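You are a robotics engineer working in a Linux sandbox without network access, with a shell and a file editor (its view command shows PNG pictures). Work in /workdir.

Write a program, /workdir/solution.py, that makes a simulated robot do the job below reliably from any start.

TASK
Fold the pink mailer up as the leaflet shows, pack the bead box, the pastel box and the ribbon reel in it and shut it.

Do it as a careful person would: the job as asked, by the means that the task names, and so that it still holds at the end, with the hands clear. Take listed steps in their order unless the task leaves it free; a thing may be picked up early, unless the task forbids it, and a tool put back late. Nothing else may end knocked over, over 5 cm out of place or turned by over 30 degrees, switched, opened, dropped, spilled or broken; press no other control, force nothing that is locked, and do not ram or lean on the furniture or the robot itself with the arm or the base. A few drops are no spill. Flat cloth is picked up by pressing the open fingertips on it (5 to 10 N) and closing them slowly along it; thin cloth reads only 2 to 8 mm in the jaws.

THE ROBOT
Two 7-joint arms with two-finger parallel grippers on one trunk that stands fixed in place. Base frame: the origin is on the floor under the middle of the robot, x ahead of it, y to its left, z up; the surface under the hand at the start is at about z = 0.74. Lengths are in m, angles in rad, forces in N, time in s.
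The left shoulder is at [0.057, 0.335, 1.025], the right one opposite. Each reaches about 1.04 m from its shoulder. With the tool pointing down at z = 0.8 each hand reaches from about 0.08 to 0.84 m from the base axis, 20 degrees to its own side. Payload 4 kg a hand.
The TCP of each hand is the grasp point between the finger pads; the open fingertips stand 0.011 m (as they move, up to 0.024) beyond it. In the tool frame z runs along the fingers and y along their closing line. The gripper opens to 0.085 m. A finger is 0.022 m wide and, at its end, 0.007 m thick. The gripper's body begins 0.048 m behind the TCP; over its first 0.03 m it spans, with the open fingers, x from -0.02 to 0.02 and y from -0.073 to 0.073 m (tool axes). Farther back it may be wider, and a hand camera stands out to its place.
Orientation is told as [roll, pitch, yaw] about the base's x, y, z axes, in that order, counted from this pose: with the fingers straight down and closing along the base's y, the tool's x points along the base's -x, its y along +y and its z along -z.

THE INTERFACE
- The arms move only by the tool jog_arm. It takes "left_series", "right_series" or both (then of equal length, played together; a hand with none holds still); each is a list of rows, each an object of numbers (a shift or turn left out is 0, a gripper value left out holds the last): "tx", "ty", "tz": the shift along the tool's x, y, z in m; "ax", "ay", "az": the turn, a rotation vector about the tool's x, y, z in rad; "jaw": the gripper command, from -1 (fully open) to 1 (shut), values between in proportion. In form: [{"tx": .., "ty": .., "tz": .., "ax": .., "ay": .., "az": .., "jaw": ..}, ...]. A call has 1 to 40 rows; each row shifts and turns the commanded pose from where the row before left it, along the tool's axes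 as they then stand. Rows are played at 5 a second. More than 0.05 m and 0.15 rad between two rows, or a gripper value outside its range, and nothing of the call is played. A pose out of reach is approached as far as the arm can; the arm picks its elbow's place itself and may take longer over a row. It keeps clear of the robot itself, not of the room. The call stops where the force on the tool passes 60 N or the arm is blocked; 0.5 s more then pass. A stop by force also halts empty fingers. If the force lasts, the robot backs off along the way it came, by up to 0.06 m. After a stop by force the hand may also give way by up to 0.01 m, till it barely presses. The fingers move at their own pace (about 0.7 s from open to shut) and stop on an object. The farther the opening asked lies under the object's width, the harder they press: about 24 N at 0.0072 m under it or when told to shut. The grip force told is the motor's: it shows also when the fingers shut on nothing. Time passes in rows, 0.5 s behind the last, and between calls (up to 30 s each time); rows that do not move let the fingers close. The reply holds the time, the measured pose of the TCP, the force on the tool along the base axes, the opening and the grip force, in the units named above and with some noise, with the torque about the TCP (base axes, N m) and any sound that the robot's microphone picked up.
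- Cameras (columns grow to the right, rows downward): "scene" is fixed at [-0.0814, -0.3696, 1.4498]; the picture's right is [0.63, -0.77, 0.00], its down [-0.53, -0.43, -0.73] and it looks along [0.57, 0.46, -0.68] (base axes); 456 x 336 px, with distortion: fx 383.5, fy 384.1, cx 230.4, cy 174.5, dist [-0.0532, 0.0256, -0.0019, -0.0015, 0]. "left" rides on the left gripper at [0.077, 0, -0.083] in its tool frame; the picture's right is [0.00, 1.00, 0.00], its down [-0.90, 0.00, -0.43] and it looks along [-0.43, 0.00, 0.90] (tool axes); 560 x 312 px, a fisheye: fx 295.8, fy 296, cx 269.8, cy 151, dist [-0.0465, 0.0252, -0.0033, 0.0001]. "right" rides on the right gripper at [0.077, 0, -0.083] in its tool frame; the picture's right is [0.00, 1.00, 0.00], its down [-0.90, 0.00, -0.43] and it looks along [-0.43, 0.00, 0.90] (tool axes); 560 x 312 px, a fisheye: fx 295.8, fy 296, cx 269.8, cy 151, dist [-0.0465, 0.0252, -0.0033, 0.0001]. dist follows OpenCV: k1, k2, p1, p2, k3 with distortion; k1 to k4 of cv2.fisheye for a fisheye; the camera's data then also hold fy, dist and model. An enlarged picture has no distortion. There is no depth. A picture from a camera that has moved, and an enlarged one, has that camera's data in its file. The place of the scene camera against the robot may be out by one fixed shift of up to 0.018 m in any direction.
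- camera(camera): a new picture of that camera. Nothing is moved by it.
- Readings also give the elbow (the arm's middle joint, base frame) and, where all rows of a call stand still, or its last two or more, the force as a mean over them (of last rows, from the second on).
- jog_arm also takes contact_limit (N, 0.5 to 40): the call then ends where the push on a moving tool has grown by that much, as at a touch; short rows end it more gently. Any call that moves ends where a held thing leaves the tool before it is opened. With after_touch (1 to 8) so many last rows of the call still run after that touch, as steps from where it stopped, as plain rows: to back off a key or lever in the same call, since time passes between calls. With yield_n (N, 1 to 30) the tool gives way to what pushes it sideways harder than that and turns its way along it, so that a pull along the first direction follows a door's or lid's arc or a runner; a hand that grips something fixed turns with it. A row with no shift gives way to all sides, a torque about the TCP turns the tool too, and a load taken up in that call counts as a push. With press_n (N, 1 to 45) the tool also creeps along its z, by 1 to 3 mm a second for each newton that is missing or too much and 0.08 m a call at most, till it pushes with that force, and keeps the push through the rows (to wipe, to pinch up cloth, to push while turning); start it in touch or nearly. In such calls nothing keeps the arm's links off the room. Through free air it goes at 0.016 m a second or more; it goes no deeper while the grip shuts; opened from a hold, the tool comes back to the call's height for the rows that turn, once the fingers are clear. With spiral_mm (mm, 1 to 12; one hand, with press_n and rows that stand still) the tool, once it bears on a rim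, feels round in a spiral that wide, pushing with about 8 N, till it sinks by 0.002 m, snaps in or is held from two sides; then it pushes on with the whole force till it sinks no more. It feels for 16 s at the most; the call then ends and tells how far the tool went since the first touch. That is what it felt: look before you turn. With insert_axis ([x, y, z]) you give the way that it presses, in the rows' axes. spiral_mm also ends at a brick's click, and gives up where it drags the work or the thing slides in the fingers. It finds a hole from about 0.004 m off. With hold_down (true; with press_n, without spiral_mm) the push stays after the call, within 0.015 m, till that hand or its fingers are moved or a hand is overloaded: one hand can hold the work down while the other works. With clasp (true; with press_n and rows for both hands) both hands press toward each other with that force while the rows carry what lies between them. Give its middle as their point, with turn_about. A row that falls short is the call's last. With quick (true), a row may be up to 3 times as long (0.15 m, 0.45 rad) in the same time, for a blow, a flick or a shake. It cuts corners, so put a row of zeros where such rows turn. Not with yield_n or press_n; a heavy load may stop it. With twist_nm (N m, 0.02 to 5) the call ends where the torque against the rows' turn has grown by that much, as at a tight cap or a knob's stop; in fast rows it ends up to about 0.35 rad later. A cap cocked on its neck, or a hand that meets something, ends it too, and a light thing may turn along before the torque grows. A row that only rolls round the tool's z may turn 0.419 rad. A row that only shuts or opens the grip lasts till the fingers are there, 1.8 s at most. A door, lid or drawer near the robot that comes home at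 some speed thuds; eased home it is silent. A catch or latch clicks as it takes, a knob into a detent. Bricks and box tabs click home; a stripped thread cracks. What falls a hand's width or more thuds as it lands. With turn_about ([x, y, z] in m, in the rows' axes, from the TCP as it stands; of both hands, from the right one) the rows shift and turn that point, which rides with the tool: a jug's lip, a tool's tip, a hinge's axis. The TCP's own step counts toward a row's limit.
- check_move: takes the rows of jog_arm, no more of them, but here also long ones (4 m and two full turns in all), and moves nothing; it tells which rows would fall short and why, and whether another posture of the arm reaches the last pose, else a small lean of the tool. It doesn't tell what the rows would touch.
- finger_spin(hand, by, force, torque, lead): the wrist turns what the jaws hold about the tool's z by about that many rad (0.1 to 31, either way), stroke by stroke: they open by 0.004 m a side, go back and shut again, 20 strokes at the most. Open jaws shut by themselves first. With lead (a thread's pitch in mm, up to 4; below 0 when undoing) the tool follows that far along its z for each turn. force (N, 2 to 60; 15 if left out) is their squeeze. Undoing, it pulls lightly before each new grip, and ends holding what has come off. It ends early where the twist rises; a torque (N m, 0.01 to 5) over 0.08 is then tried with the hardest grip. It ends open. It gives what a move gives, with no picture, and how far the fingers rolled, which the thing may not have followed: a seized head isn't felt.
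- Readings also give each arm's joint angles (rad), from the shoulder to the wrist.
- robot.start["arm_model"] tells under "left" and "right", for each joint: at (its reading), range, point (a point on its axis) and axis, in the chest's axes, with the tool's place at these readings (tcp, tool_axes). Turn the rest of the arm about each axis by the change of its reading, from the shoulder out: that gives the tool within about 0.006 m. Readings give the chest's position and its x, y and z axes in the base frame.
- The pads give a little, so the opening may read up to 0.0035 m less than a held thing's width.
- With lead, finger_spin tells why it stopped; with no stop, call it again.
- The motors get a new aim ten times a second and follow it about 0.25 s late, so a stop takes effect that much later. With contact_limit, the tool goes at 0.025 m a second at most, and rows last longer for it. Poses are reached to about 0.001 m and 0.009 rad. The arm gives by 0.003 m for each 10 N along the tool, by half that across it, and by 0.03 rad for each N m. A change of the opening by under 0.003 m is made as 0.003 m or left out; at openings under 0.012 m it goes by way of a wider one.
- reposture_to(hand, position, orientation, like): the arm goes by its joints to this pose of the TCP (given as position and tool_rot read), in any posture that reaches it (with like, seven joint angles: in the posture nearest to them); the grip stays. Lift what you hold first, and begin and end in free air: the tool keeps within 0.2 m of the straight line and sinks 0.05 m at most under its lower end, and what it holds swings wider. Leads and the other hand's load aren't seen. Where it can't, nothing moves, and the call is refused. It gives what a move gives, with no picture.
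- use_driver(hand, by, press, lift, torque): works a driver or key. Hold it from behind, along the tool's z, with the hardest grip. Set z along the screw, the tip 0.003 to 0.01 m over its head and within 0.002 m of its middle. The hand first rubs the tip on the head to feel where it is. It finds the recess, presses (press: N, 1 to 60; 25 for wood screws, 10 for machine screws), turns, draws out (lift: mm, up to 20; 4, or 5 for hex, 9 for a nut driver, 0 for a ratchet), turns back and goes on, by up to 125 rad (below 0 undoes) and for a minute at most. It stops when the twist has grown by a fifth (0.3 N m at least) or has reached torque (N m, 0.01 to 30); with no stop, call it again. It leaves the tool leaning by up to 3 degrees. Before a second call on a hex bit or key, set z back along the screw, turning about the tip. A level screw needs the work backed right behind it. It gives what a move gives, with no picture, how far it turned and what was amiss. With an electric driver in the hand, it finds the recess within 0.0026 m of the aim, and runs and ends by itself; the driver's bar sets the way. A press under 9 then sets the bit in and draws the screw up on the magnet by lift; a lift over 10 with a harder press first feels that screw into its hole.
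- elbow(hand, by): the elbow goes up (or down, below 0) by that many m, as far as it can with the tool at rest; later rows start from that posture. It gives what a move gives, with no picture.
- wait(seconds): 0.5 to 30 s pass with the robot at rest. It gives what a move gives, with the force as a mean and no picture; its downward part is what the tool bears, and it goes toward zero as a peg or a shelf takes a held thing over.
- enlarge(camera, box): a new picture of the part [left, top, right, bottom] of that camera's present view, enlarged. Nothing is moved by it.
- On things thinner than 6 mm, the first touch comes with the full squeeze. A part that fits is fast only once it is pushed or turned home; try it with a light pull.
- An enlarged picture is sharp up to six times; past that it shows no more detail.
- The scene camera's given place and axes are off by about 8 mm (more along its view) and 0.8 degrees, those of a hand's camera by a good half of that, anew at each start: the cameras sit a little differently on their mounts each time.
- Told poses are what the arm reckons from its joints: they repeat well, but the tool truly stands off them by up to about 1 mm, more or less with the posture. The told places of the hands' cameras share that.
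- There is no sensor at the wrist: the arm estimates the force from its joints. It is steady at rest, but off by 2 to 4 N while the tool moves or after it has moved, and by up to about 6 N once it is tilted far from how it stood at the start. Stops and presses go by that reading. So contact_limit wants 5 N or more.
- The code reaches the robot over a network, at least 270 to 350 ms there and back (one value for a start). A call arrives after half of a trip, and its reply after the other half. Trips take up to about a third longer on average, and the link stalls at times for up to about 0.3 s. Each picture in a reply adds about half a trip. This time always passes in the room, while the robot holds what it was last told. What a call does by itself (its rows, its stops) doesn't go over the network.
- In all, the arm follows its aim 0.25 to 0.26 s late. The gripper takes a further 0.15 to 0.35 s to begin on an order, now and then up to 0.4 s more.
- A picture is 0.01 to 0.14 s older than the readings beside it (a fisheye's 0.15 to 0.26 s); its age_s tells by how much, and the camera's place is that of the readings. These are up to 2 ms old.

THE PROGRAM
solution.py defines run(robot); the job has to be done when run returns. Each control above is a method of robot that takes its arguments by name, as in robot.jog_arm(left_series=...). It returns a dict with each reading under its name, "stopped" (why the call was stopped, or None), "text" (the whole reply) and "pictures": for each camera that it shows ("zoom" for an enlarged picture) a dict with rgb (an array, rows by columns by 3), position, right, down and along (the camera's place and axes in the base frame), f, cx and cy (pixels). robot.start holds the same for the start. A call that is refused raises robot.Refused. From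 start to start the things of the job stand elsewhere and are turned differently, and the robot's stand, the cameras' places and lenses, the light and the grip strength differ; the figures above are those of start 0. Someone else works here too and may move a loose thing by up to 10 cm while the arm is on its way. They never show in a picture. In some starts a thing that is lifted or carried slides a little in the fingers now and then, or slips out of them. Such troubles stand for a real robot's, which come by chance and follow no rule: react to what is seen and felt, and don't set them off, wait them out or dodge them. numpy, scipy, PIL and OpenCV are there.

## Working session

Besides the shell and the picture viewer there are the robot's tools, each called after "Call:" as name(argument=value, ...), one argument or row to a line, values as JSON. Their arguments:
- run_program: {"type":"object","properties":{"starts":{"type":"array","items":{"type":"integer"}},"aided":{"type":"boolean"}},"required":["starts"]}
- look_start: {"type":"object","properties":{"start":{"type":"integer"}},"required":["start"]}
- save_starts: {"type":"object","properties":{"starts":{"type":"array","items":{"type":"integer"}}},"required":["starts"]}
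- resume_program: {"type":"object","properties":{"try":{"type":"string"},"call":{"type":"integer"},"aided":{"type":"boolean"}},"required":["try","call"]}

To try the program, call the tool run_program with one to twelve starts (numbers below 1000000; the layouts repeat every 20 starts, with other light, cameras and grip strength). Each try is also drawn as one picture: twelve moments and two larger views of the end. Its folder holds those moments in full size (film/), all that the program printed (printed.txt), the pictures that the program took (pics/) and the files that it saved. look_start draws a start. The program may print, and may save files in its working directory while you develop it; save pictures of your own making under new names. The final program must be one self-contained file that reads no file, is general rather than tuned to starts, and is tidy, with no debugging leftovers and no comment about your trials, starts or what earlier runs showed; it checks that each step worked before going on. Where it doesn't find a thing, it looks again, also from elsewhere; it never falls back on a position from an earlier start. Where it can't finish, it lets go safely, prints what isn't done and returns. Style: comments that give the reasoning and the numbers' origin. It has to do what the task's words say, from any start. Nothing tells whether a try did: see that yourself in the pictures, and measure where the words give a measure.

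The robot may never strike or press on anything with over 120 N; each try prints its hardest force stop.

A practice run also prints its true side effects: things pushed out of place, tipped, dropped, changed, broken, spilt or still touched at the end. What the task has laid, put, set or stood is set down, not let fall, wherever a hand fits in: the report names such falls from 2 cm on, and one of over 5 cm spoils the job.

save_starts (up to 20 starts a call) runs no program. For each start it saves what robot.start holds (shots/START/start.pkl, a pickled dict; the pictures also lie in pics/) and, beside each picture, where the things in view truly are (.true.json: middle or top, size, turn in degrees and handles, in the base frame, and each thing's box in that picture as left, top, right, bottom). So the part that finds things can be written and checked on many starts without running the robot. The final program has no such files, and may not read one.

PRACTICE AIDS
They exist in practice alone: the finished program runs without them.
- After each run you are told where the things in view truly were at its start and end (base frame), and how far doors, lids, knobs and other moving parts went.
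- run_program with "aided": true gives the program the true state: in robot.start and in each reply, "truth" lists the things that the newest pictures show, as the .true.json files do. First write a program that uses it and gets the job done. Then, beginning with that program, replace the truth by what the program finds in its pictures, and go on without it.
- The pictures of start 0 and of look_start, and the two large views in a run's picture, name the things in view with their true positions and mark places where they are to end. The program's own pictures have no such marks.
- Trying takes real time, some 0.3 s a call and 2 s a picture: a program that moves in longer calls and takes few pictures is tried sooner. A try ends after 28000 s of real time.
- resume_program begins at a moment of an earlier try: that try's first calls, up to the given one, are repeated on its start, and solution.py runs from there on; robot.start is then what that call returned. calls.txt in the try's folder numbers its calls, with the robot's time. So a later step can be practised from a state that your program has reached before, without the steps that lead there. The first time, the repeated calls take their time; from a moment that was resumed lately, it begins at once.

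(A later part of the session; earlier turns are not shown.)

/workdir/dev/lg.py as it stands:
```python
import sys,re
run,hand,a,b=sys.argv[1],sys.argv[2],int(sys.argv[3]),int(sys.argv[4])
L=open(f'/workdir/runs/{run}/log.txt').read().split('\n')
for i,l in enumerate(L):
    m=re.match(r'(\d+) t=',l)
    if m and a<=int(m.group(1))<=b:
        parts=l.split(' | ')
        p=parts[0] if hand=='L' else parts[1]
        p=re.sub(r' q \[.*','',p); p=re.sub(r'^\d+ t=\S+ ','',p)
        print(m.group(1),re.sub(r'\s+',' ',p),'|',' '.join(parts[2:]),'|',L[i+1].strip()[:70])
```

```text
The mailer is folded, packed and shut.

start 333: the program ran to its end; ended at 909 s after 427 calls; force stops 0; side effects: none; picture: runs/059_start333/film.png
truly, at the start (base frame, m): pink mailer middle [0.444, 0.067, 0.741], turned -69.0 degrees; bead box middle [0.329, -0.151, 0.749], turned -99.0 degrees; pink mailer inside top [0.448, 0.068, 0.743], turned -69.0 degrees; pastel box middle [0.459, 0.401, 0.748], turned -64.0 degrees; ribbon reel middle [0.422, -0.186, 0.749], turned 74.0 degrees; pink mailer right inner wall middle [0.515, -0.114, 0.741], turned to 0.0 degrees (shut 90.0, open 0.0); pink mailer right wall top middle [0.503, -0.082, 0.741], turned to 0.0 degrees (shut 90.0, open 0.0); pink mailer left back ear middle [0.485, 0.208, 0.741], turned to 0.0 degrees (shut 90.0, open 0.0); pink mailer left lid wing middle [0.573, 0.231, 0.741], turned to 0.0 degrees (shut 90.0, open 0.0); pink mailer right outer wall middle [0.49, -0.049, 0.741], turned to -0.0 degrees (shut 90.0, open 0.0); pink mailer left outer wall middle [0.398, 0.183, 0.741], turned to -0.0 degrees (shut 90.0, open 0.0); pink mailer right front ear middle [0.404, -0.074, 0.741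], turned to -0.0 degrees (shut 90.0, open 0.0); pink mailer left wall top middle [0.386, 0.216, 0.741], turned to 0.0 degrees (shut 90.0, open 0.0); pink mailer left inner wall middle [0.373, 0.248, 0.741], turned to 0.0 degrees (shut 90.0, open 0.0); pink mailer back wall middle [0.528, 0.1, 0.741], turned to -0.0 degrees (shut 90.0, open 0.0); pink mailer lid middle [0.611, 0.133, 0.741], turned to -0.0 degrees (shut 90.0, open 0.0)
truly, at the end (base frame, m): pink mailer right wall top middle [0.461, -0.089, 0.805], turned to 90.2 degrees (shut 90.0, open 0.0); pink mailer left wall top middle [0.461, 0.091, 0.804], turned to 92.7 degrees (shut 90.0, open 0.0); pink mailer right outer wall middle [0.461, -0.092, 0.773], turned to 89.6 degrees (shut 90.0, open 0.0); pink mailer left outer wall middle [0.461, 0.095, 0.773], turned to 89.6 degrees (shut 90.0, open 0.0); pink mailer left front ear middle [0.428, 0.091, 0.772], turned to 89.5 degrees (shut 90.0, open 0.0); pink mailer right inner wall middle [0.461, -0.085, 0.773], turned to 89.2 degrees (shut 90.0, open 0.0); pink mailer right lid wing middle [0.462, -0.079, 0.779], turned to 95.3 degrees (shut 90.0, open 0.0); pink mailer left lid wing middle [0.461, 0.081, 0.779], turned to 95.0 degrees (shut 90.0, open 0.0); pink mailer left inner wall middle [0.461, 0.088, 0.773], turned to 86.6 degrees (shut 90.0, open 0.0); pink mailer lid middle [0.461, 0.001, 0.802], turned to 91.0 degrees (shut 90.0, open 0.0); pink mailer tuck flap middle [0.404, 0.001, 0.772], turned to 88.6 degrees (shut 90.0, open 0.0); pink mailer front wall middle [0.401, 0.001, 0.773], turned to 89.2 degrees (shut 90.0, open 0.0); pink mailer back wall middle [0.519, 0.001, 0.773], turned to 91.1 degrees (shut 90.0, open 0.0); owl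 wing middle [0.538, -0.465, 0.745], turned -76.0 degrees; owl beak middle [0.646, -0.481, 0.745], turned -55.0 degrees; mailer leaflet middle [0.837, 0.07, 0.873], turned -90.0 degrees
truly, parts that move: pink mailer right inner wall turns from 90 (shut) to 0 (open) degrees: 0 at the start, 0 to 109.8 on the way, 89.2 at the end; pink mailer right wall top turns from 90 (shut) to 0 (open) degrees: 0 at the start, -0.2 to 99.1 on the way, 90.2 at the end; pink mailer left back ear turns from 90 (shut) to 0 (open) degrees: 0 at the start, -47.8 to 158.9 on the way, 89.5 at the end; pink mailer left lid wing turns from 90 (shut) to 0 (open) degrees: 0 at the start, 0 to 161.2 on the way, 95 at the end; pink mailer right outer wall turns from 90 (shut) to 0 (open) degrees: -0 at the start, -0.1 to 90.4 on the way, 89.6 at the end; pink mailer left outer wall turns from 90 (shut) to 0 (open) degrees: -0 at the start, -0 to 90.4 on the way, 89.6 at the end; pink mailer right front ear turns from 90 (shut) to 0 (open) degrees: -0 at the start, -9 to 164.7 on the way, 89.5 at the end; pink mailer left wall top turns from 90 (shut) to 0 (open) degrees: 0 at the start, 0 to 99.7 on the way, 92.7 at the end
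Trouble with the front wall: the right hand has lost its hold.
Trouble with the right side wall: forced at under.
Trouble with the lid: forced at lid 36 caught False.
The mailer is folded, packed and shut.

start 322: the program ran to its end; ended at 896 s after 393 calls; force stops 0; side effects: none; picture: runs/059_start322/film.png
truly, at the start (base frame, m): pink mailer middle [0.412, -0.027, 0.741], turned -113.0 degrees; bead box middle [0.516, -0.326, 0.749], turned 83.0 degrees; pink mailer inside top [0.416, -0.028, 0.743], turned -113.0 degrees; pastel box middle [0.51, 0.293, 0.748], turned 12.0 degrees; ribbon reel middle [0.436, -0.28, 0.749], turned -162.0 degrees; pink mailer left back ear middle [0.539, 0.046, 0.741], turned to 0.0 degrees (shut 90.0, open 0.0); pink mailer right lid wing middle [0.538, -0.193, 0.741], turned to 0.0 degrees (shut 90.0, open 0.0); pink mailer left wall top middle [0.473, 0.121, 0.741], turned to 0.0 degrees (shut 90.0, open 0.0); pink mailer left inner wall middle [0.486, 0.153, 0.741], turned to 0.0 degrees (shut 90.0, open 0.0); pink mailer left outer wall middle [0.46, 0.089, 0.741], turned to -0.0 degrees (shut 90.0, open 0.0); pink mailer right back ear middle [0.45, -0.168, 0.741], turned to 0.0 degrees (shut 90.0, open 0.0); pink mailer left lid wing middle [0.619, 0.002, 0.741], turned to 0.0 degrees (shut 90.0, open 0.0); pink mailer left front ear middle [0.374, 0.115, 0.741], turned to -0.0 degrees (shut 90.0, open 0.0); pink mailer right inner wall middle [0.337, -0.206, 0.741], turned to 0.0 degrees (shut 90.0, open 0.0); pink mailer back wall middle [0.496, -0.061, 0.741], turned to -0.0 degrees (shut 90.0, open 0.0); pink mailer right wall top middle [0.351, -0.174, 0.741], turned to 0.0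 degrees (shut 90.0, open 0.0)
truly, at the end (base frame, m): pink mailer left wall top middle [0.463, 0.089, 0.804], turned to 92.4 degrees (shut 90.0, open 0.0); pink mailer right wall top middle [0.469, -0.092, 0.804], turned to 92.1 degrees (shut 90.0, open 0.0); pink mailer left outer wall middle [0.462, 0.092, 0.773], turned to 89.6 degrees (shut 90.0, open 0.0); pink mailer right outer wall middle [0.469, -0.095, 0.773], turned to 89.6 degrees (shut 90.0, open 0.0); pink mailer left front ear middle [0.429, 0.087, 0.772], turned to 89.5 degrees (shut 90.0, open 0.0); pink mailer right inner wall middle [0.469, -0.088, 0.773], turned to 87.2 degrees (shut 90.0, open 0.0); pink mailer left inner wall middle [0.463, 0.085, 0.773], turned to 87.0 degrees (shut 90.0, open 0.0); pink mailer right lid wing middle [0.469, -0.081, 0.779], turned to 95.2 degrees (shut 90.0, open 0.0); pink mailer lid middle [0.466, -0.001, 0.802], turned to 91.1 degrees (shut 90.0, open 0.0); pink mailer front wall middle [0.406, -0.004, 0.773], turned to 89.2 degrees (shut 90.0, open 0.0); pink mailer tuck flap middle [0.409, -0.004, 0.772], turned to 88.5 degrees (shut 90.0, open 0.0); pink mailer back wall middle [0.524, 0.001, 0.773], turned to 91.2 degrees (shut 90.0, open 0.0); owl wing middle [0.538, -0.515, 0.745], turned -76.0 degrees; owl beak middle [0.646, -0.531, 0.745], turned -55.0 degrees
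truly, parts that move: pink mailer left back ear turns from 90 (shut) to 0 (open) degrees: 0 at the start, -42.8 to 159.3 on the way, 89.5 at the end; pink mailer right lid wing turns from 90 (shut) to 0 (open) degrees: 0 at the start, 0 to 164.5 on the way, 95.2 at the end; pink mailer left wall top turns from 90 (shut) to 0 (open) degrees: 0 at the start, -0.1 to 99 on the way, 92.4 at the end; pink mailer left inner wall turns from 90 (shut) to 0 (open) degrees: 0 at the start, 0 to 110.3 on the way, 87 at the end; pink mailer left outer wall turns from 90 (shut) to 0 (open) degrees: -0 at the start, -0 to 90.4 on the way, 89.6 at the end; pink mailer right back ear turns from 90 (shut) to 0 (open) degrees: 0 at the start, -42.8 to 156.2 on the way, 89.5 at the end; pink mailer left lid wing turns from 90 (shut) to 0 (open) degrees: 0 at the start, -0.1 to 163.7 on the way, 96.3 at the end; pink mailer left front ear turns from 90 (shut) to 0 (open) degrees: -0 at the start, -7.8 to 163.5 on the way, 89.5 at the end
Trouble with the back wall: forced at lifted.
Trouble with the back wall: the right hand has lost its hold.
Trouble with the lid: forced at vee 35.
The mailer is folded, packed and shut.

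start 323: the program ran to its end; ended at 904 s after 414 calls; force stops 0; side effects: none; picture: runs/059_start323/film.png
truly, at the start (base frame, m): pink mailer middle [0.367, -0.047, 0.741], turned -91.0 degrees; bead box middle [0.429, -0.339, 0.749], turned -127.0 degrees; pink mailer inside top [0.371, -0.047, 0.743], turned -91.0 degrees; pastel box middle [0.508, 0.242, 0.748], turned 124.0 degrees; ribbon reel middle [0.54, -0.253, 0.749], turned -97.0 degrees; pink mailer right lid wing middle [0.545, -0.156, 0.741], turned to 0.0 degrees (shut 90.0, open 0.0); pink mailer right back ear middle [0.454, -0.165, 0.741], turned to 0.0 degrees (shut 90.0, open 0.0); pink mailer right inner wall middle [0.363, -0.241, 0.741], turned to 0.0 degrees (shut 90.0, open 0.0); pink mailer right wall top middle [0.364, -0.207, 0.741], turned to 0.0 degrees (shut 90.0, open 0.0); pink mailer left back ear middle [0.458, 0.067, 0.741], turned to 0.0 degrees (shut 90.0, open 0.0); pink mailer left wall top middle [0.37, 0.113, 0.741], turned to 0.0 degrees (shut 90.0, open 0.0); pink mailer left outer wall middle [0.369, 0.078, 0.741], turned to -0.0 degrees (shut 90.0, open 0.0); pink mailer right outer wall middle [0.365, -0.172, 0.741], turned to -0.0 degrees (shut 90.0, open 0.0); pink mailer left inner wall middle [0.371, 0.147, 0.741], turned to 0.0 degrees (shut 90.0, open 0.0); pink mailer left lid wing middle [0.549, 0.055, 0.741], turned to 0.0 degrees (shut 90.0, open 0.0); owl wing middle [0.488, -0.565, 0.745], turned -76.0 degrees
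truly, at the end (base frame, m): pink mailer right wall top middle [0.457, -0.09, 0.804], turned to 92.1 degrees (shut 90.0, open 0.0); pink mailer left wall top middle [0.456, 0.091, 0.804], turned to 92.4 degrees (shut 90.0, open 0.0); pink mailer right outer wall middle [0.457, -0.093, 0.773], turned to 89.6 degrees (shut 90.0, open 0.0); pink mailer left outer wall middle [0.456, 0.094, 0.773], turned to 89.6 degrees (shut 90.0, open 0.0); pink mailer left front ear middle [0.423, 0.09, 0.772], turned to 89.5 degrees (shut 90.0, open 0.0); pink mailer right inner wall middle [0.457, -0.086, 0.773], turned to 87.2 degrees (shut 90.0, open 0.0); pink mailer right lid wing middle [0.458, -0.079, 0.779], turned to 96.5 degrees (shut 90.0, open 0.0); pink mailer left inner wall middle [0.456, 0.087, 0.773], turned to 86.9 degrees (shut 90.0, open 0.0); pink mailer left lid wing middle [0.457, 0.08, 0.779], turned to 95.8 degrees (shut 90.0, open 0.0); pink mailer lid middle [0.457, 0.0, 0.802], turned to 91.3 degrees (shut 90.0, open 0.0); pink mailer front wall middle [0.397, 0.0, 0.773], turned to 89.3 degrees (shut 90.0, open 0.0); pink mailer tuck flap middle [0.4, 0.0, 0.772], turned to 88.3 degrees (shut 90.0, open 0.0); pink mailer back wall middle [0.515, 0.001, 0.773], turned to 91.0 degrees (shut 90.0, open 0.0); mailer leaflet middle [0.777, -0.053, 0.873], turned -92.0 degrees; teal t-shirt middle [0.434, 0.611, 0.763], its own corners (two of the hem, then the upper outer ends) [[0.353, 0.569, 0.742], [0.436, 0.531, 0.755], [0.51, 0.541, 0.751], [0.373, 0.7, 0.741]], the middle of its top edge [0.545, 0.608, 0.754], 24% lying open; owl beak middle [0.596, -0.581, 0.745], turned -55.0 degrees
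truly, parts that move: pink mailer right lid wing turns from 90 (shut) to 0 (open) degrees: 0 at the start, 0 to 163.8 on the way, 96.5 at the end; pink mailer right back ear turns from 90 (shut) to 0 (open) degrees: 0 at the start, -45.4 to 158.2 on the way, 89.5 at the end; pink mailer right inner wall turns from 90 (shut) to 0 (open) degrees: 0 at the start, 0 to 109 on the way, 87.2 at the end; pink mailer right wall top turns from 90 (shut) to 0 (open) degrees: 0 at the start, 0 to 98.9 on the way, 92.1 at the end; pink mailer left back ear turns from 90 (shut) to 0 (open) degrees: 0 at the start, -45.4 to 157.6 on the way, 89.5 at the end; pink mailer left wall top turns from 90 (shut) to 0 (open) degrees: 0 at the start, 0 to 99.7 on the way, 92.4 at the end; pink mailer left outer wall turns from 90 (shut) to 0 (open) degrees: -0 at the start, -0.2 to 90.4 on the way, 89.6 at the end; pink mailer right outer wall turns from 90 (shut) to 0 (open) degrees: -0 at the start, -0.1 to 90.4 on the way, 89.6 at the end
Trouble with the back wall: forced at lowered.
Trouble with packing the pastel box: the left hand has lost its hold.
Trouble with packing the pastel box: the pastel box is not square between the fingers.
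Trouble with the lid: forced at vee 18.
The mailer is folded, packed and shut.

start 324: the program ran to its end; ended at 814 s after 373 calls; force stops 0; side effects: none; picture: runs/059_start324/film.png
truly, at the start (base frame, m): pink mailer middle [0.444, -0.015, 0.741], turned -67.0 degrees; bead box middle [0.739, -0.185, 0.749], turned -23.0 degrees; pink mailer inside top [0.448, -0.014, 0.743], turned -67.0 degrees; pastel box middle [0.543, 0.345, 0.748], turned -25.0 degrees; ribbon reel middle [0.619, -0.251, 0.749], turned 66.0 degrees; pink mailer right inner wall middle [0.521, -0.194, 0.741], turned to 0.0 degrees (shut 90.0, open 0.0); pink mailer right wall top middle [0.508, -0.162, 0.741], turned to 0.0 degrees (shut 90.0, open 0.0); pink mailer right outer wall middle [0.494, -0.13, 0.741], turned to -0.0 degrees (shut 90.0, open 0.0); pink mailer right front ear middle [0.408, -0.157, 0.741], turned to -0.0 degrees (shut 90.0, open 0.0); pink mailer right back ear middle [0.572, -0.087, 0.741], turned to 0.0 degrees (shut 90.0, open 0.0); pink mailer left back ear middle [0.48, 0.127, 0.741], turned to 0.0 degrees (shut 90.0, open 0.0); pink mailer left lid wing middle [0.568, 0.153, 0.741], turned to 0.0 degrees (shut 90.0, open 0.0); pink mailer left wall top middle [0.381, 0.131, 0.741], turned to 0.0 degrees (shut 90.0, open 0.0); pink mailer left inner wall middle [0.367, 0.163, 0.741], turned to 0.0 degrees (shut 90.0, open 0.0); pink mailer left outer wall middle [0.395, 0.099, 0.741], turned to -0.0 degrees (shut 90.0, open 0.0); pink mailer front wall middle [0.361, -0.051, 0.741], turned to 0.0 degrees (shut 90.0, open 0.0)
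truly, at the end (base frame, m): pink mailer left wall top middle [0.482, 0.09, 0.804], turned to 92.2 degrees (shut 90.0, open 0.0); pink mailer right wall top middle [0.481, -0.091, 0.804], turned to 91.0 degrees (shut 90.0, open 0.0); pink mailer left outer wall middle [0.482, 0.093, 0.773], turned to 89.6 degrees (shut 90.0, open 0.0); pink mailer right outer wall middle [0.481, -0.094, 0.773], turned to 89.6 degrees (shut 90.0, open 0.0); pink mailer left front ear middle [0.449, 0.089, 0.772], turned to 89.5 degrees (shut 90.0, open 0.0); pink mailer left inner wall middle [0.482, 0.086, 0.773], turned to 87.2 degrees (shut 90.0, open 0.0); pink mailer right inner wall middle [0.481, -0.087, 0.773], turned to 88.4 degrees (shut 90.0, open 0.0); pink mailer right lid wing middle [0.482, -0.08, 0.779], turned to 96.2 degrees (shut 90.0, open 0.0); pink mailer lid middle [0.482, -0.001, 0.802], turned to 91.0 degrees (shut 90.0, open 0.0); pink mailer tuck flap middle [0.425, -0.001, 0.772], turned to 88.6 degrees (shut 90.0, open 0.0); pink mailer front wall middle [0.422, -0.001, 0.773], turned to 89.4 degrees (shut 90.0, open 0.0); pink mailer back wall middle [0.54, -0.001, 0.773], turned to 91.0 degrees (shut 90.0, open 0.0); owl wing middle [0.588, -0.465, 0.745], turned -76.0 degrees; owl beak middle [0.696, -0.481, 0.745], turned -55.0 degrees; owl belly middle [0.548, -0.565, 0.745], turned -114.0 degrees
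truly, parts that move: pink mailer right inner wall turns from 90 (shut) to 0 (open) degrees: 0 at the start, 0 to 109.1 on the way, 88.4 at the end; pink mailer right wall top turns from 90 (shut) to 0 (open) degrees: 0 at the start, 0 to 98.9 on the way, 91 at the end; pink mailer right outer wall turns from 90 (shut) to 0 (open) degrees: -0 at the start, -0.1 to 90.4 on the way, 89.6 at the end; pink mailer right front ear turns from 90 (shut) to 0 (open) degrees: -0 at the start, -7.1 to 164.9 on the way, 89.5 at the end; pink mailer right back ear turns from 90 (shut) to 0 (open) degrees: 0 at the start, -36.7 to 157.7 on the way, 89.5 at the end; pink mailer left back ear turns from 90 (shut) to 0 (open) degrees: 0 at the start, -36.7 to 158.3 on the way, 89.5 at the end; pink mailer left lid wing turns from 90 (shut) to 0 (open) degrees: 0 at the start, 0 to 162.3 on the way, 95.4 at the end; pink mailer left wall top turns from 90 (shut) to 0 (open) degrees: 0 at the start, 0 to 99.6 on the way, 92.2 at the end
Trouble with the back wall: forced at 100.
Trouble with the lid: forced at last 9.
The mailer is folded, packed and shut.

start 326: the program ran to its end; ended at 815 s after 375 calls; force stops 0; side effects: none; picture: runs/059_start326/film.png
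truly, at the start (base frame, m): pink mailer middle [0.312, -0.087, 0.741], turned -97.0 degrees; bead box middle [0.577, -0.339, 0.749], turned -51.0 degrees; pink mailer inside top [0.316, -0.087, 0.743], turned -97.0 degrees; pastel box middle [0.614, 0.185, 0.748], turned 133.0 degrees; ribbon reel middle [0.435, -0.324, 0.749], turned -86.0 degrees; owl beak middle [0.596, -0.631, 0.745], turned -55.0 degrees; owl wing middle [0.488, -0.615, 0.745], turned -76.0 degrees; pink mailer left lid wing middle [0.504, -0.005, 0.741], turned to 0.0 degrees (shut 90.0, open 0.0); eye disc middle [0.573, -0.725, 0.745], turned 90.0 degrees; pink mailer left back ear middle [0.415, 0.017, 0.741], turned to 0.0 degrees (shut 90.0, open 0.0); owl belly middle [0.448, -0.715, 0.745], turned -114.0 degrees; pink mailer left inner wall middle [0.337, 0.106, 0.741], turned to 0.0 degrees (shut 90.0, open 0.0); pink mailer left wall top middle [0.332, 0.072, 0.741], turned to 0.0 degrees (shut 90.0, open 0.0); pink mailer lid middle [0.49, -0.109, 0.741], turned to -0.0 degrees (shut 90.0, open 0.0); pink mailer tuck flap middle [0.574, -0.12, 0.741], turned to -0.0 degrees (shut 90.0, open 0.0); pink mailer left outer wall middle [0.328, 0.037, 0.741], turned to -0.0 degrees (shut 90.0, open 0.0)
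truly, at the end (base frame, m): pink mailer right wall top middle [0.461, -0.093, 0.804], turned to 91.4 degrees (shut 90.0, open 0.0); pink mailer left wall top middle [0.459, 0.087, 0.804], turned to 92.6 degrees (shut 90.0, open 0.0); pink mailer right outer wall middle [0.461, -0.097, 0.773], turned to 89.6 degrees (shut 90.0, open 0.0); pink mailer left outer wall middle [0.459, 0.09, 0.773], turned to 89.6 degrees (shut 90.0, open 0.0); pink mailer left front ear middle [0.426, 0.087, 0.772], turned to 89.5 degrees (shut 90.0, open 0.0); pink mailer right inner wall middle [0.461, -0.089, 0.773], turned to 87.9 degrees (shut 90.0, open 0.0); pink mailer right lid wing middle [0.462, -0.083, 0.779], turned to 95.8 degrees (shut 90.0, open 0.0); pink mailer left inner wall middle [0.459, 0.083, 0.773], turned to 86.7 degrees (shut 90.0, open 0.0); pink mailer left lid wing middle [0.46, 0.076, 0.779], turned to 96.3 degrees (shut 90.0, open 0.0); pink mailer lid middle [0.46, -0.003, 0.802], turned to 91.2 degrees (shut 90.0, open 0.0); pink mailer front wall middle [0.401, -0.004, 0.773], turned to 89.3 degrees (shut 90.0, open 0.0); pink mailer tuck flap middle [0.404, -0.004, 0.772], turned to 88.3 degrees (shut 90.0, open 0.0); pink mailer back wall middle [0.518, -0.002, 0.773], turned to 91.1 degrees (shut 90.0, open 0.0); mailer leaflet middle [0.776, -0.094, 0.873], turned -88.0 degrees; teal t-shirt middle [0.434, 0.561, 0.763], its own corners (two of the hem, then the upper outer ends) [[0.353, 0.519, 0.742], [0.436, 0.481, 0.755], [0.51, 0.491, 0.751], [0.373, 0.65, 0.741]], the middle of its top edge [0.545, 0.558, 0.754], 24% lying open; owl wing middle [0.488, -0.615, 0.745], turned -76.0 degrees
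truly, parts that move: pink mailer left lid wing turns from 90 (shut) to 0 (open) degrees: 0 at the start, 0 to 163.8 on the way, 96.3 at the end; pink mailer left back ear turns from 90 (shut) to 0 (open) degrees: 0 at the start, -44.5 to 158.7 on the way, 89.5 at the end; pink mailer left inner wall turns from 90 (shut) to 0 (open) degrees: 0 at the start, 0 to 110.1 on the way, 86.7 at the end; pink mailer left wall top turns from 90 (shut) to 0 (open) degrees: 0 at the start, 0 to 99.7 on the way, 92.6 at the end; pink mailer lid turns from 90 (shut) to 0 (open) degrees: -0 at the start, -3.6 to 91.2 on the way, 91.2 at the end; pink mailer tuck flap turns from 90 (shut) to 0 (open) degrees: -0 at the start, -0.7 to 107.9 on the way, 88.3 at the end; pink mailer left outer wall turns from 90 (shut) to 0 (open) degrees: -0 at the start, -0 to 90.4 on the way, 89.6 at the end; pink mailer right lid wing turns from 90 (shut) to 0 (open) degrees: 0 at the start, 0 to 162.8 on the way, 95.8 at the end
Trouble with the back wall: forced at short 0.3.
Trouble with the left ears: the pastel box is not square between the fingers.
Trouble with the lid: forced at down.
The mailer is folded, packed and shut.

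start 329: the program ran to its end; ended at 911 s after 415 calls; force stops 0; side effects: none; picture: runs/059_start329/film.png
truly, at the start (base frame, m): pink mailer middle [0.453, 0.079, 0.741], turned 27.0 degrees; bead box middle [0.272, -0.222, 0.749], turned 44.0 degrees; pink mailer inside top [0.451, 0.083, 0.743], turned 27.0 degrees; pastel box middle [0.59, 0.285, 0.748], turned 124.0 degrees; ribbon reel middle [0.504, -0.208, 0.749], turned -17.0 degrees; pink mailer right back ear middle [0.516, 0.212, 0.741], turned to 0.0 degrees (shut 90.0, open 0.0); pink mailer right outer wall middle [0.564, 0.136, 0.741], turned to -0.0 degrees (shut 90.0, open 0.0); pink mailer right wall top middle [0.595, 0.152, 0.741], turned to 0.0 degrees (shut 90.0, open 0.0); pink mailer back wall middle [0.411, 0.16, 0.741], turned to -0.0 degrees (shut 90.0, open 0.0); pink mailer right lid wing middle [0.465, 0.288, 0.741], turned to 0.0 degrees (shut 90.0, open 0.0); pink mailer right inner wall middle [0.626, 0.168, 0.741], turned to 0.0 degrees (shut 90.0, open 0.0); pink mailer lid middle [0.371, 0.239, 0.741], turned to -0.0 degrees (shut 90.0, open 0.0); pink mailer right front ear middle [0.597, 0.053, 0.741], turned to -0.0 degrees (shut 90.0, open 0.0); pink mailer front wall middle [0.494, -0.001, 0.741], turned to 0.0 degrees (shut 90.0, open 0.0); pink mailer tuck flap middle [0.332, 0.315, 0.741], turned to -0.0 degrees (shut 90.0, open 0.0); pink mailer left front ear middle [0.39, -0.053, 0.741], turned to -0.0 degrees (shut 90.0, open 0.0)
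truly, at the end (base frame, m): pink mailer right wall top middle [0.463, -0.086, 0.804], turned to 92.3 degrees (shut 90.0, open 0.0); pink mailer left wall top middle [0.466, 0.095, 0.804], turned to 92.7 degrees (shut 90.0, open 0.0); pink mailer right outer wall middle [0.463, -0.089, 0.773], turned to 89.6 degrees (shut 90.0, open 0.0); pink mailer left outer wall middle [0.466, 0.098, 0.773], turned to 89.6 degrees (shut 90.0, open 0.0); pink mailer left front ear middle [0.433, 0.095, 0.772], turned to 89.5 degrees (shut 90.0, open 0.0); pink mailer right lid wing middle [0.464, -0.075, 0.779], turned to 95.6 degrees (shut 90.0, open 0.0); pink mailer right inner wall middle [0.463, -0.082, 0.773], turned to 87.1 degrees (shut 90.0, open 0.0); pink mailer left inner wall middle [0.466, 0.091, 0.773], turned to 86.6 degrees (shut 90.0, open 0.0); pink mailer lid middle [0.465, 0.004, 0.802], turned to 90.9 degrees (shut 90.0, open 0.0); pink mailer tuck flap middle [0.408, 0.005, 0.772], turned to 88.8 degrees (shut 90.0, open 0.0); pink mailer front wall middle [0.405, 0.006, 0.773], turned to 89.2 degrees (shut 90.0, open 0.0); pink mailer back wall middle [0.523, 0.003, 0.773], turned to 91.1 degrees (shut 90.0, open 0.0); owl wing middle [0.488, -0.515, 0.745], turned -76.0 degrees; mailer leaflet middle [0.775, 0.016, 0.873], turned -88.0 degrees; owl belly middle [0.448, -0.615, 0.745], turned -114.0 degrees
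truly, parts that move: pink mailer right back ear turns from 90 (shut) to 0 (open) degrees: 0 at the start, -49 to 160 on the way, 89.5 at the end; pink mailer right outer wall turns from 90 (shut) to 0 (open) degrees: -0 at the start, -0.1 to 90.4 on the way, 89.6 at the end; pink mailer right wall top turns from 90 (shut) to 0 (open) degrees: 0 at the start, 0 to 99.4 on the way, 92.3 at the end; pink mailer back wall turns from 90 (shut) to 0 (open) degrees: -0 at the start, -0 to 153.6 on the way, 91.1 at the end; pink mailer right lid wing turns from 90 (shut) to 0 (open) degrees: 0 at the start, 0 to 162 on the way, 95.6 at the end; pink mailer right inner wall turns from 90 (shut) to 0 (open) degrees: 0 at the start, 0 to 109.9 on the way, 87.1 at the end; pink mailer lid turns from 90 (shut) to 0 (open) degrees: -0 at the start, -3.4 to 90.9 on the way, 90.9 at the end; pink mailer right front ear turns from 90 (shut) to 0 (open) degrees: -0 at the start, -5.9 to 165.3 on the way, 89.5 at the end
Trouble with the front wall: the bead box is not square between the fingers.
Trouble with the left ears: forced at ears.
Trouble with packing the bead box: forced at gripped 42.2.
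The mailer is folded, packed and shut.

start 330: the program ran to its end; ended at 1036 s after 470 calls; force stops 0; side effects: none; picture: runs/059_start330/film.png
truly, at the start (base frame, m): pink mailer middle [0.412, 0.011, 0.741], turned -141.0 degrees; bead box middle [0.519, -0.351, 0.749], turned -100.0 degrees; pink mailer inside top [0.415, 0.008, 0.743], turned -141.0 degrees; pastel box middle [0.454, 0.259, 0.748], turned 110.0 degrees; ribbon reel middle [0.342, -0.234, 0.749], turned -81.0 degrees; pink mailer right lid wing middle [0.444, -0.195, 0.741], turned to 0.0 degrees (shut 90.0, open 0.0); pink mailer tuck flap middle [0.579, -0.194, 0.741], turned to -0.0 degrees (shut 90.0, open 0.0); pink mailer lid middle [0.525, -0.128, 0.741], turned to -0.0 degrees (shut 90.0, open 0.0); pink mailer right back ear middle [0.378, -0.131, 0.741], turned to 0.0 degrees (shut 90.0, open 0.0); pink mailer left outer wall middle [0.509, 0.09, 0.741], turned to -0.0 degrees (shut 90.0, open 0.0); pink mailer left front ear middle [0.446, 0.154, 0.741], turned to -0.0 degrees (shut 90.0, open 0.0); pink mailer left wall top middle [0.536, 0.112, 0.741], turned to 0.0 degrees (shut 90.0, open 0.0); pink mailer front wall middle [0.355, 0.081, 0.741], turned to 0.0 degrees (shut 90.0, open 0.0); pink mailer left inner wall middle [0.563, 0.134, 0.741], turned to 0.0 degrees (shut 90.0, open 0.0); pink mailer back wall middle [0.469, -0.059, 0.741], turned to -0.0 degrees (shut 90.0, open 0.0); pink mailer left back ear middle [0.559, 0.016, 0.741], turned to 0.0 degrees (shut 90.0, open 0.0)
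truly, at the end (base frame, m): pink mailer right wall top middle [0.464, -0.065, 0.804], turned to 92.0 degrees (shut 90.0, open 0.0); pink mailer left wall top middle [0.462, 0.115, 0.804], turned to 92.8 degrees (shut 90.0, open 0.0); pink mailer right outer wall middle [0.464, -0.068, 0.773], turned to 89.6 degrees (shut 90.0, open 0.0); pink mailer left outer wall middle [0.462, 0.119, 0.773], turned to 89.6 degrees (shut 90.0, open 0.0); pink mailer left front ear middle [0.429, 0.115, 0.772], turned to 89.5 degrees (shut 90.0, open 0.0); pink mailer right lid wing middle [0.465, -0.055, 0.779], turned to 94.8 degrees (shut 90.0, open 0.0); pink mailer right inner wall middle [0.464, -0.061, 0.773], turned to 87.3 degrees (shut 90.0, open 0.0); pink mailer left lid wing middle [0.463, 0.106, 0.779], turned to 93.5 degrees (shut 90.0, open 0.0); pink mailer left inner wall middle [0.462, 0.112, 0.773], turned to 86.5 degrees (shut 90.0, open 0.0); pink mailer lid middle [0.463, 0.025, 0.802], turned to 91.1 degrees (shut 90.0, open 0.0); pink mailer front wall middle [0.404, 0.025, 0.773], turned to 89.2 degrees (shut 90.0, open 0.0); pink mailer tuck flap middle [0.407, 0.025, 0.772], turned to 88.5 degrees (shut 90.0, open 0.0); pink mailer back wall middle [0.521, 0.026, 0.773], turned to 91.2 degrees (shut 90.0, open 0.0); mailer leaflet middle [0.757, 0.013, 0.873], turned -85.0 degrees; teal t-shirt middle [0.434, 0.611, 0.763], its own corners (two of the hem, then the upper outer ends) [[0.353, 0.569, 0.742], [0.436, 0.53, 0.755], [0.51, 0.541, 0.751], [0.374, 0.7, 0.741]], the middle of its top edge [0.546, 0.607, 0.754], 24% lying open; owl wing middle [0.488, -0.565, 0.745], turned -76.0 degrees
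truly, parts that move: pink mailer right lid wing turns from 90 (shut) to 0 (open) degrees: 0 at the start, 0 to 160.9 on the way, 94.8 at the end; pink mailer tuck flap turns from 90 (shut) to 0 (open) degrees: -0 at the start, -0.3 to 117.8 on the way, 88.5 at the end; pink mailer lid turns from 90 (shut) to 0 (open) degrees: -0 at the start, -3.8 to 91.1 on the way, 91.1 at the end; pink mailer right back ear turns from 90 (shut) to 0 (open) degrees: 0 at the start, -45.5 to 158.8 on the way, 89.5 at the end; pink mailer left outer wall turns from 90 (shut) to 0 (open) degrees: -0 at the start, -0 to 90.4 on the way, 89.6 at the end; pink mailer left front ear turns from 90 (shut) to 0 (open) degrees: -0 at the start, -5.3 to 163.6 on the way, 89.5 at the end; pink mailer left wall top turns from 90 (shut) to 0 (open) degrees: 0 at the start, -0.1 to 99.6 on the way, 92.8 at the end; pink mailer front wall turns from 90 (shut) to 0 (open) degrees: 0 at the start, 0 to 137.4 on the way, 89.2 at the end
Trouble with the front wall: forced at lift braced 15.6.
Trouble with the front wall: the front wall's edge slips off the finger.
Trouble with the right side wall: forced at upright.
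Trouble with packing the bead box: forced at set down 1.1.
Trouble with packing the pastel box: the left hand has lost its hold.
Trouble with packing the ribbon reel: the right hand has lost its hold.
The mailer is folded, packed and shut.
```

```bash
cd /workdir; f(){ grep -E " 95 t| shut gap | eased | pressed | trouble|edged| look " runs/059_start$1/notes.txt | sed -E 's/ t=[0-9.None]+ fL[^|]*\|[^|]*\|//; s/ (LBE|LFE|RBE|RFE|BW|FW|F|B)[0-9]+//g; s/\[.*\] misfit//' | awk -v a=$2 -v b=$3 '{n=substr($1,2)+0} n>=a && n<=b' | tr '\n' ';'; echo; echo; }; f 338 110 215; f 351 145 225
```

```text
#114 95 RIW12 RWT82;#123 shut gap 17.3 RIW80;#123 trouble: forced at shut gap 17.3 RIW80;#129 look  0.007 RIW40 ROW51 RWT58 || RO53 RT53 RI54;#138 95 RIW41 RWT60;#140 edged 61.2 RIW102 ROW83;#141 trouble: the inner wall is caught by its edge RIW103 ROW73;#147 look  0.009 RIW57 ROW50 RWT19 || RO44 RT63 RI54;#154 look  0.007 RIW57 ROW50 RWT19 || RO42 RT70 RI56;#163 95 RIW64 RWT38;#172 shut gap 9.2 RIW112 RWT68;#176 eased RIW74 ROW52 RWT35;#177 pressed RIW83 ROW52 RWT37;#181 look  0.009 RIW67 ROW51 RWT30 || RO50 RT46 RI55;#190 95 RIW71 ROW85 RWT35;#199 shut gap 9.2 RIW119 RWT61;#203 eased RIW76 ROW52 RWT34;#204 pressed RIW85 ROW51 RWT35;#208 look  0.006 RIW70 ROW50 RWT30 || RO49 RT46 RI55;

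#145 trouble: the inner wall is caught by its edge RIW66;#151 look  0.007 RIW33 ROW51 RWT55 || RO56 RT36 RI22;#164 95 RIW41 ROW9 RWT68;#173 shut gap 3.1 RIW33 ROW16 RWT54;#173 trouble: the two walls are not both between the fingers RIW33 ROW16 RWT54;#179 look  0.007 RIW33 ROW16 RWT54 || RO43 RT37 RI24;#192 95 RIW39 ROW7 RWT65;#201 shut gap 2.9 RIW33 ROW14 RWT54;#201 trouble: the two walls are not both between the fingers RIW33 ROW14 RWT54;#207 look  0.007 RIW33 ROW14 RWT54 || RO34 RT42 RI28;#216 95 RIW52 ROW16;#225 shut gap 2.9 RIW54 ROW7 RWT103;#225 trouble: the two walls are not both between the fingers RIW54 ROW7 RWT103;
```

```bash
cd /workdir; f(){ grep -E " 95 t| under | shut gap | eased | pressed | trouble|edged| look " runs/059_start$1/notes.txt | sed -E 's/ t=[0-9.None]+ fL[^|]*\|[^|]*\|//; s/ (LBE|LFE|RBE|RFE|BW|FW|F|B)[0-9]+//g; s/\[.*\] misfit//' | awk -v a=$2 -v b=$3 '{n=substr($1,2)+0} n>=a && n<=b' | tr '\n' ';'; echo; echo; }; f 351 105 146; python3 dev/lg.py 059_start351 R 136 164 | sed -E 's/ (LBE|LFE|RBE|RFE|BW|FW)[0-9]+//g; s/off \[([^]]*)\]/off[\1]/; s/\| M [^ ]* y[-0-9]+ t[0-9]+//' | cut -c1-150 | awk 'NR<=10 || NR>=25'; python3 dev/lg.py 059_start338 R 172 177 | cut -c1-200
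```

```text
#108 look  0.005 ||;#118 under RIW8 ROW18 RWT8;#121 95 RIW11 RWT84;#121 trouble: forced at 95 RIW11 RWT84;#127 look  0.007 ROW50 RWT43 || RO50 RT31 RI18;#137 under ROW48 RWT43;#140 95 RIW8;#145 trouble: the inner wall is caught by its edge RIW66;

136 R aim [ 443.7 -190.9 767. -15. -0. -56. 0. ] off[ 0.4 0.5 -0.8 0.1 0. 0.1 0. ] f [-0.6 -3.5 1.3]  LOW14 ROW48 RWT43 | 
137 R aim [ 443.7 -190.9 767. -15. -0. -56. 0. ] off[ 0.3 0.2 -0.6 0.1 0. 0.1 0. ] f [-0.6 -3.4 1.5]  ROW48 RWT43 | 
138 R aim [443.7 -99.8 851.3 -0. -0. -40. 0. ] off[ 0.6 -0.1 0.1 -0.2 0.1 0. 0. ] f [ 0.3 -4.2 1.3]  ROW65 RWT47 | 
139 R aim [443.7 -65.1 842.9 -0. -0. -30. 0. ] off[ 0.6 0.4 0.3 -0. 0.2 0.1 0. ] f [ 0.7 -3.8 1.8]  RIW4 ROW76 RWT60 | 
140 R aim [443.7 -70.9 792.3 -0. -0. -22. 54.8] off[ 1.7 -4.6 2.6 -0.4 -0.1 0.2 3.3] f [ 0.2 -9. 9.4]  RIW8 | 
141 R aim [443.7 -69.8 787.4 -0. -0. -17.4 52.3] off[ 1.9 -6.1 3.6 -0.2 -0.2 0.3 3.6] f [ -1.2 -12.9 11.1]  RIW16 | 
142 R aim [443.7 -70.2 781.1 -0. -0. -14.9 50.8] off[ 2.2 -6.9 2.8 -0.1 -0.3 0.1 5.6] f [ 0.9 -12.9 10.2]  RIW32 | 
143 R aim [443.7 -71.3 774.9 -0. -0. -12.3 48. ] off[ 2.6 -7.3 1.4 -0.4 -0.2 0.4 6. ] f [ 0. -14. 8.2]  RIW50 | 
144 R aim [443.7 -73.2 769.1 -0. -0. -9.7 43.8] off[ 2.6 -7.9 1.7 -0.1 -0.1 0.1 7.8] f [ 2.4 -14.2 6.4]  RIW62 | 
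145 R aim [443.7 -75.7 763.7 -0. -0. -7.1 38.4] off[ 2.9 -6.2 3.3 -0.2 -0.3 -0.1 13.2] f [ 2.4 -10.7 5.7]  RIW66 | 
160 R aim [ 445.8 -191.5 767. -14.8 0.2 -56. 0. ] off[ 0. 0.4 -0.2 -0.2 -0.1 0.2 0. ] f [ 2.2 -5.3 1.3]  LOW14 RIW33 ROW50 RWT55 | 
161 R aim [ 445.8 -191.5 767. -14.8 0.2 -56. 0. ] off[-0.1 0. -0. -0.1 -0.1 0.1 0. ] f [ 1.8 -4.8 1.5]  RIW33 ROW50 RWT54 | 
162 R aim [ 445.5 -100.3 851.3 0.2 0.1 -40. 0. ] off[ 0.4 0.6 -0.2 -0.2 -0. -0.2 0. ] f [ 1.2 -3.7 0.7]  RIW33 ROW50 RWT54 | 
163 R aim [445.4 -65.7 842.9 0.2 0.1 -30. 0. ] off[-0. 0.2 0.8 -0. -0.2 0. 0. ] f [ 1. -3.1 1.9]  RIW33 ROW50 RWT54 | 
164 R aim [445.4 -71.4 792.3 0.2 0.1 -22. 54.8] off[-0.5 0.3 -0.2 0. 0.2 0.3 -0.3] f [ 1.9 -2.3 3.9]  RIW41 ROW9 RWT68 | 
172 R aim [456.7 -89.7 777.9 0.1 0. 0. 0. ] off [ 0.2 -0.8 -1.9 0.1 -0.1 0.5 9.2] f [ 2.2 -2.3 -5.5] | M 466,-1,8 y0 t5 BW87 LBE80 LFE84 RIW112 RWT68 | 
173 R aim [456.7 -89.7 768.9 0.1 0. 0. 0. ] off [-0.1 -0. 2.3 0.1 0.3 0. 9.2] f [ 1.1 -1.9 4.3] | M 465,1,5 y0 t4 BW87 LBE80 LFE84 RIW112 RWT68 | 
174 R aim [456.7 -89.7 759.9 0.1 0. 0. 0. ] off [2.4 0.3 6.9 0.2 0.2 0. 9.5] f [ 1.9 -3. 12.4] | M 465,1,1 y1 t0 BW87 LBE80 LFE84 RIW113 RWT67 | 
175 R aim [456.7 -89.7 752.9 0.1 0. 0. 13. ] off [0.5 0.5 0.6 0.1 0.1 0. 0.5] f [0. 0.1 0.5] | M 464,-1,1 y0 t0 BW87 LBE80 LFE84 RIW108 RWT67 | 
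176 R aim [456.7 -84.2 817.9 0.1 0. 0. 0. ] off [-0.3 -0.5 0.3 -0.1 -0. -0.2 0. ] f [ 0.9 0.2 -2.3] | M 465,0,1 y0 t0 BW87 LBE80 LFE84 RBE85 RFE84 RIW74 ROW52 RWT35 | 
177 R aim [456.7 -84.2 795.9 0.1 0. 0. 0. ] off [ 0.2 1.1 11.4 -0.1 -0. -0.2 0. ] f [-0.8 0.7 2.4] | M 464,-1,0 y0 t0 BW87 LBE80 LFE84 RBE85 RFE84 RIW83 ROW52 RWT37 | stopped in row 6 (right hand): th
```

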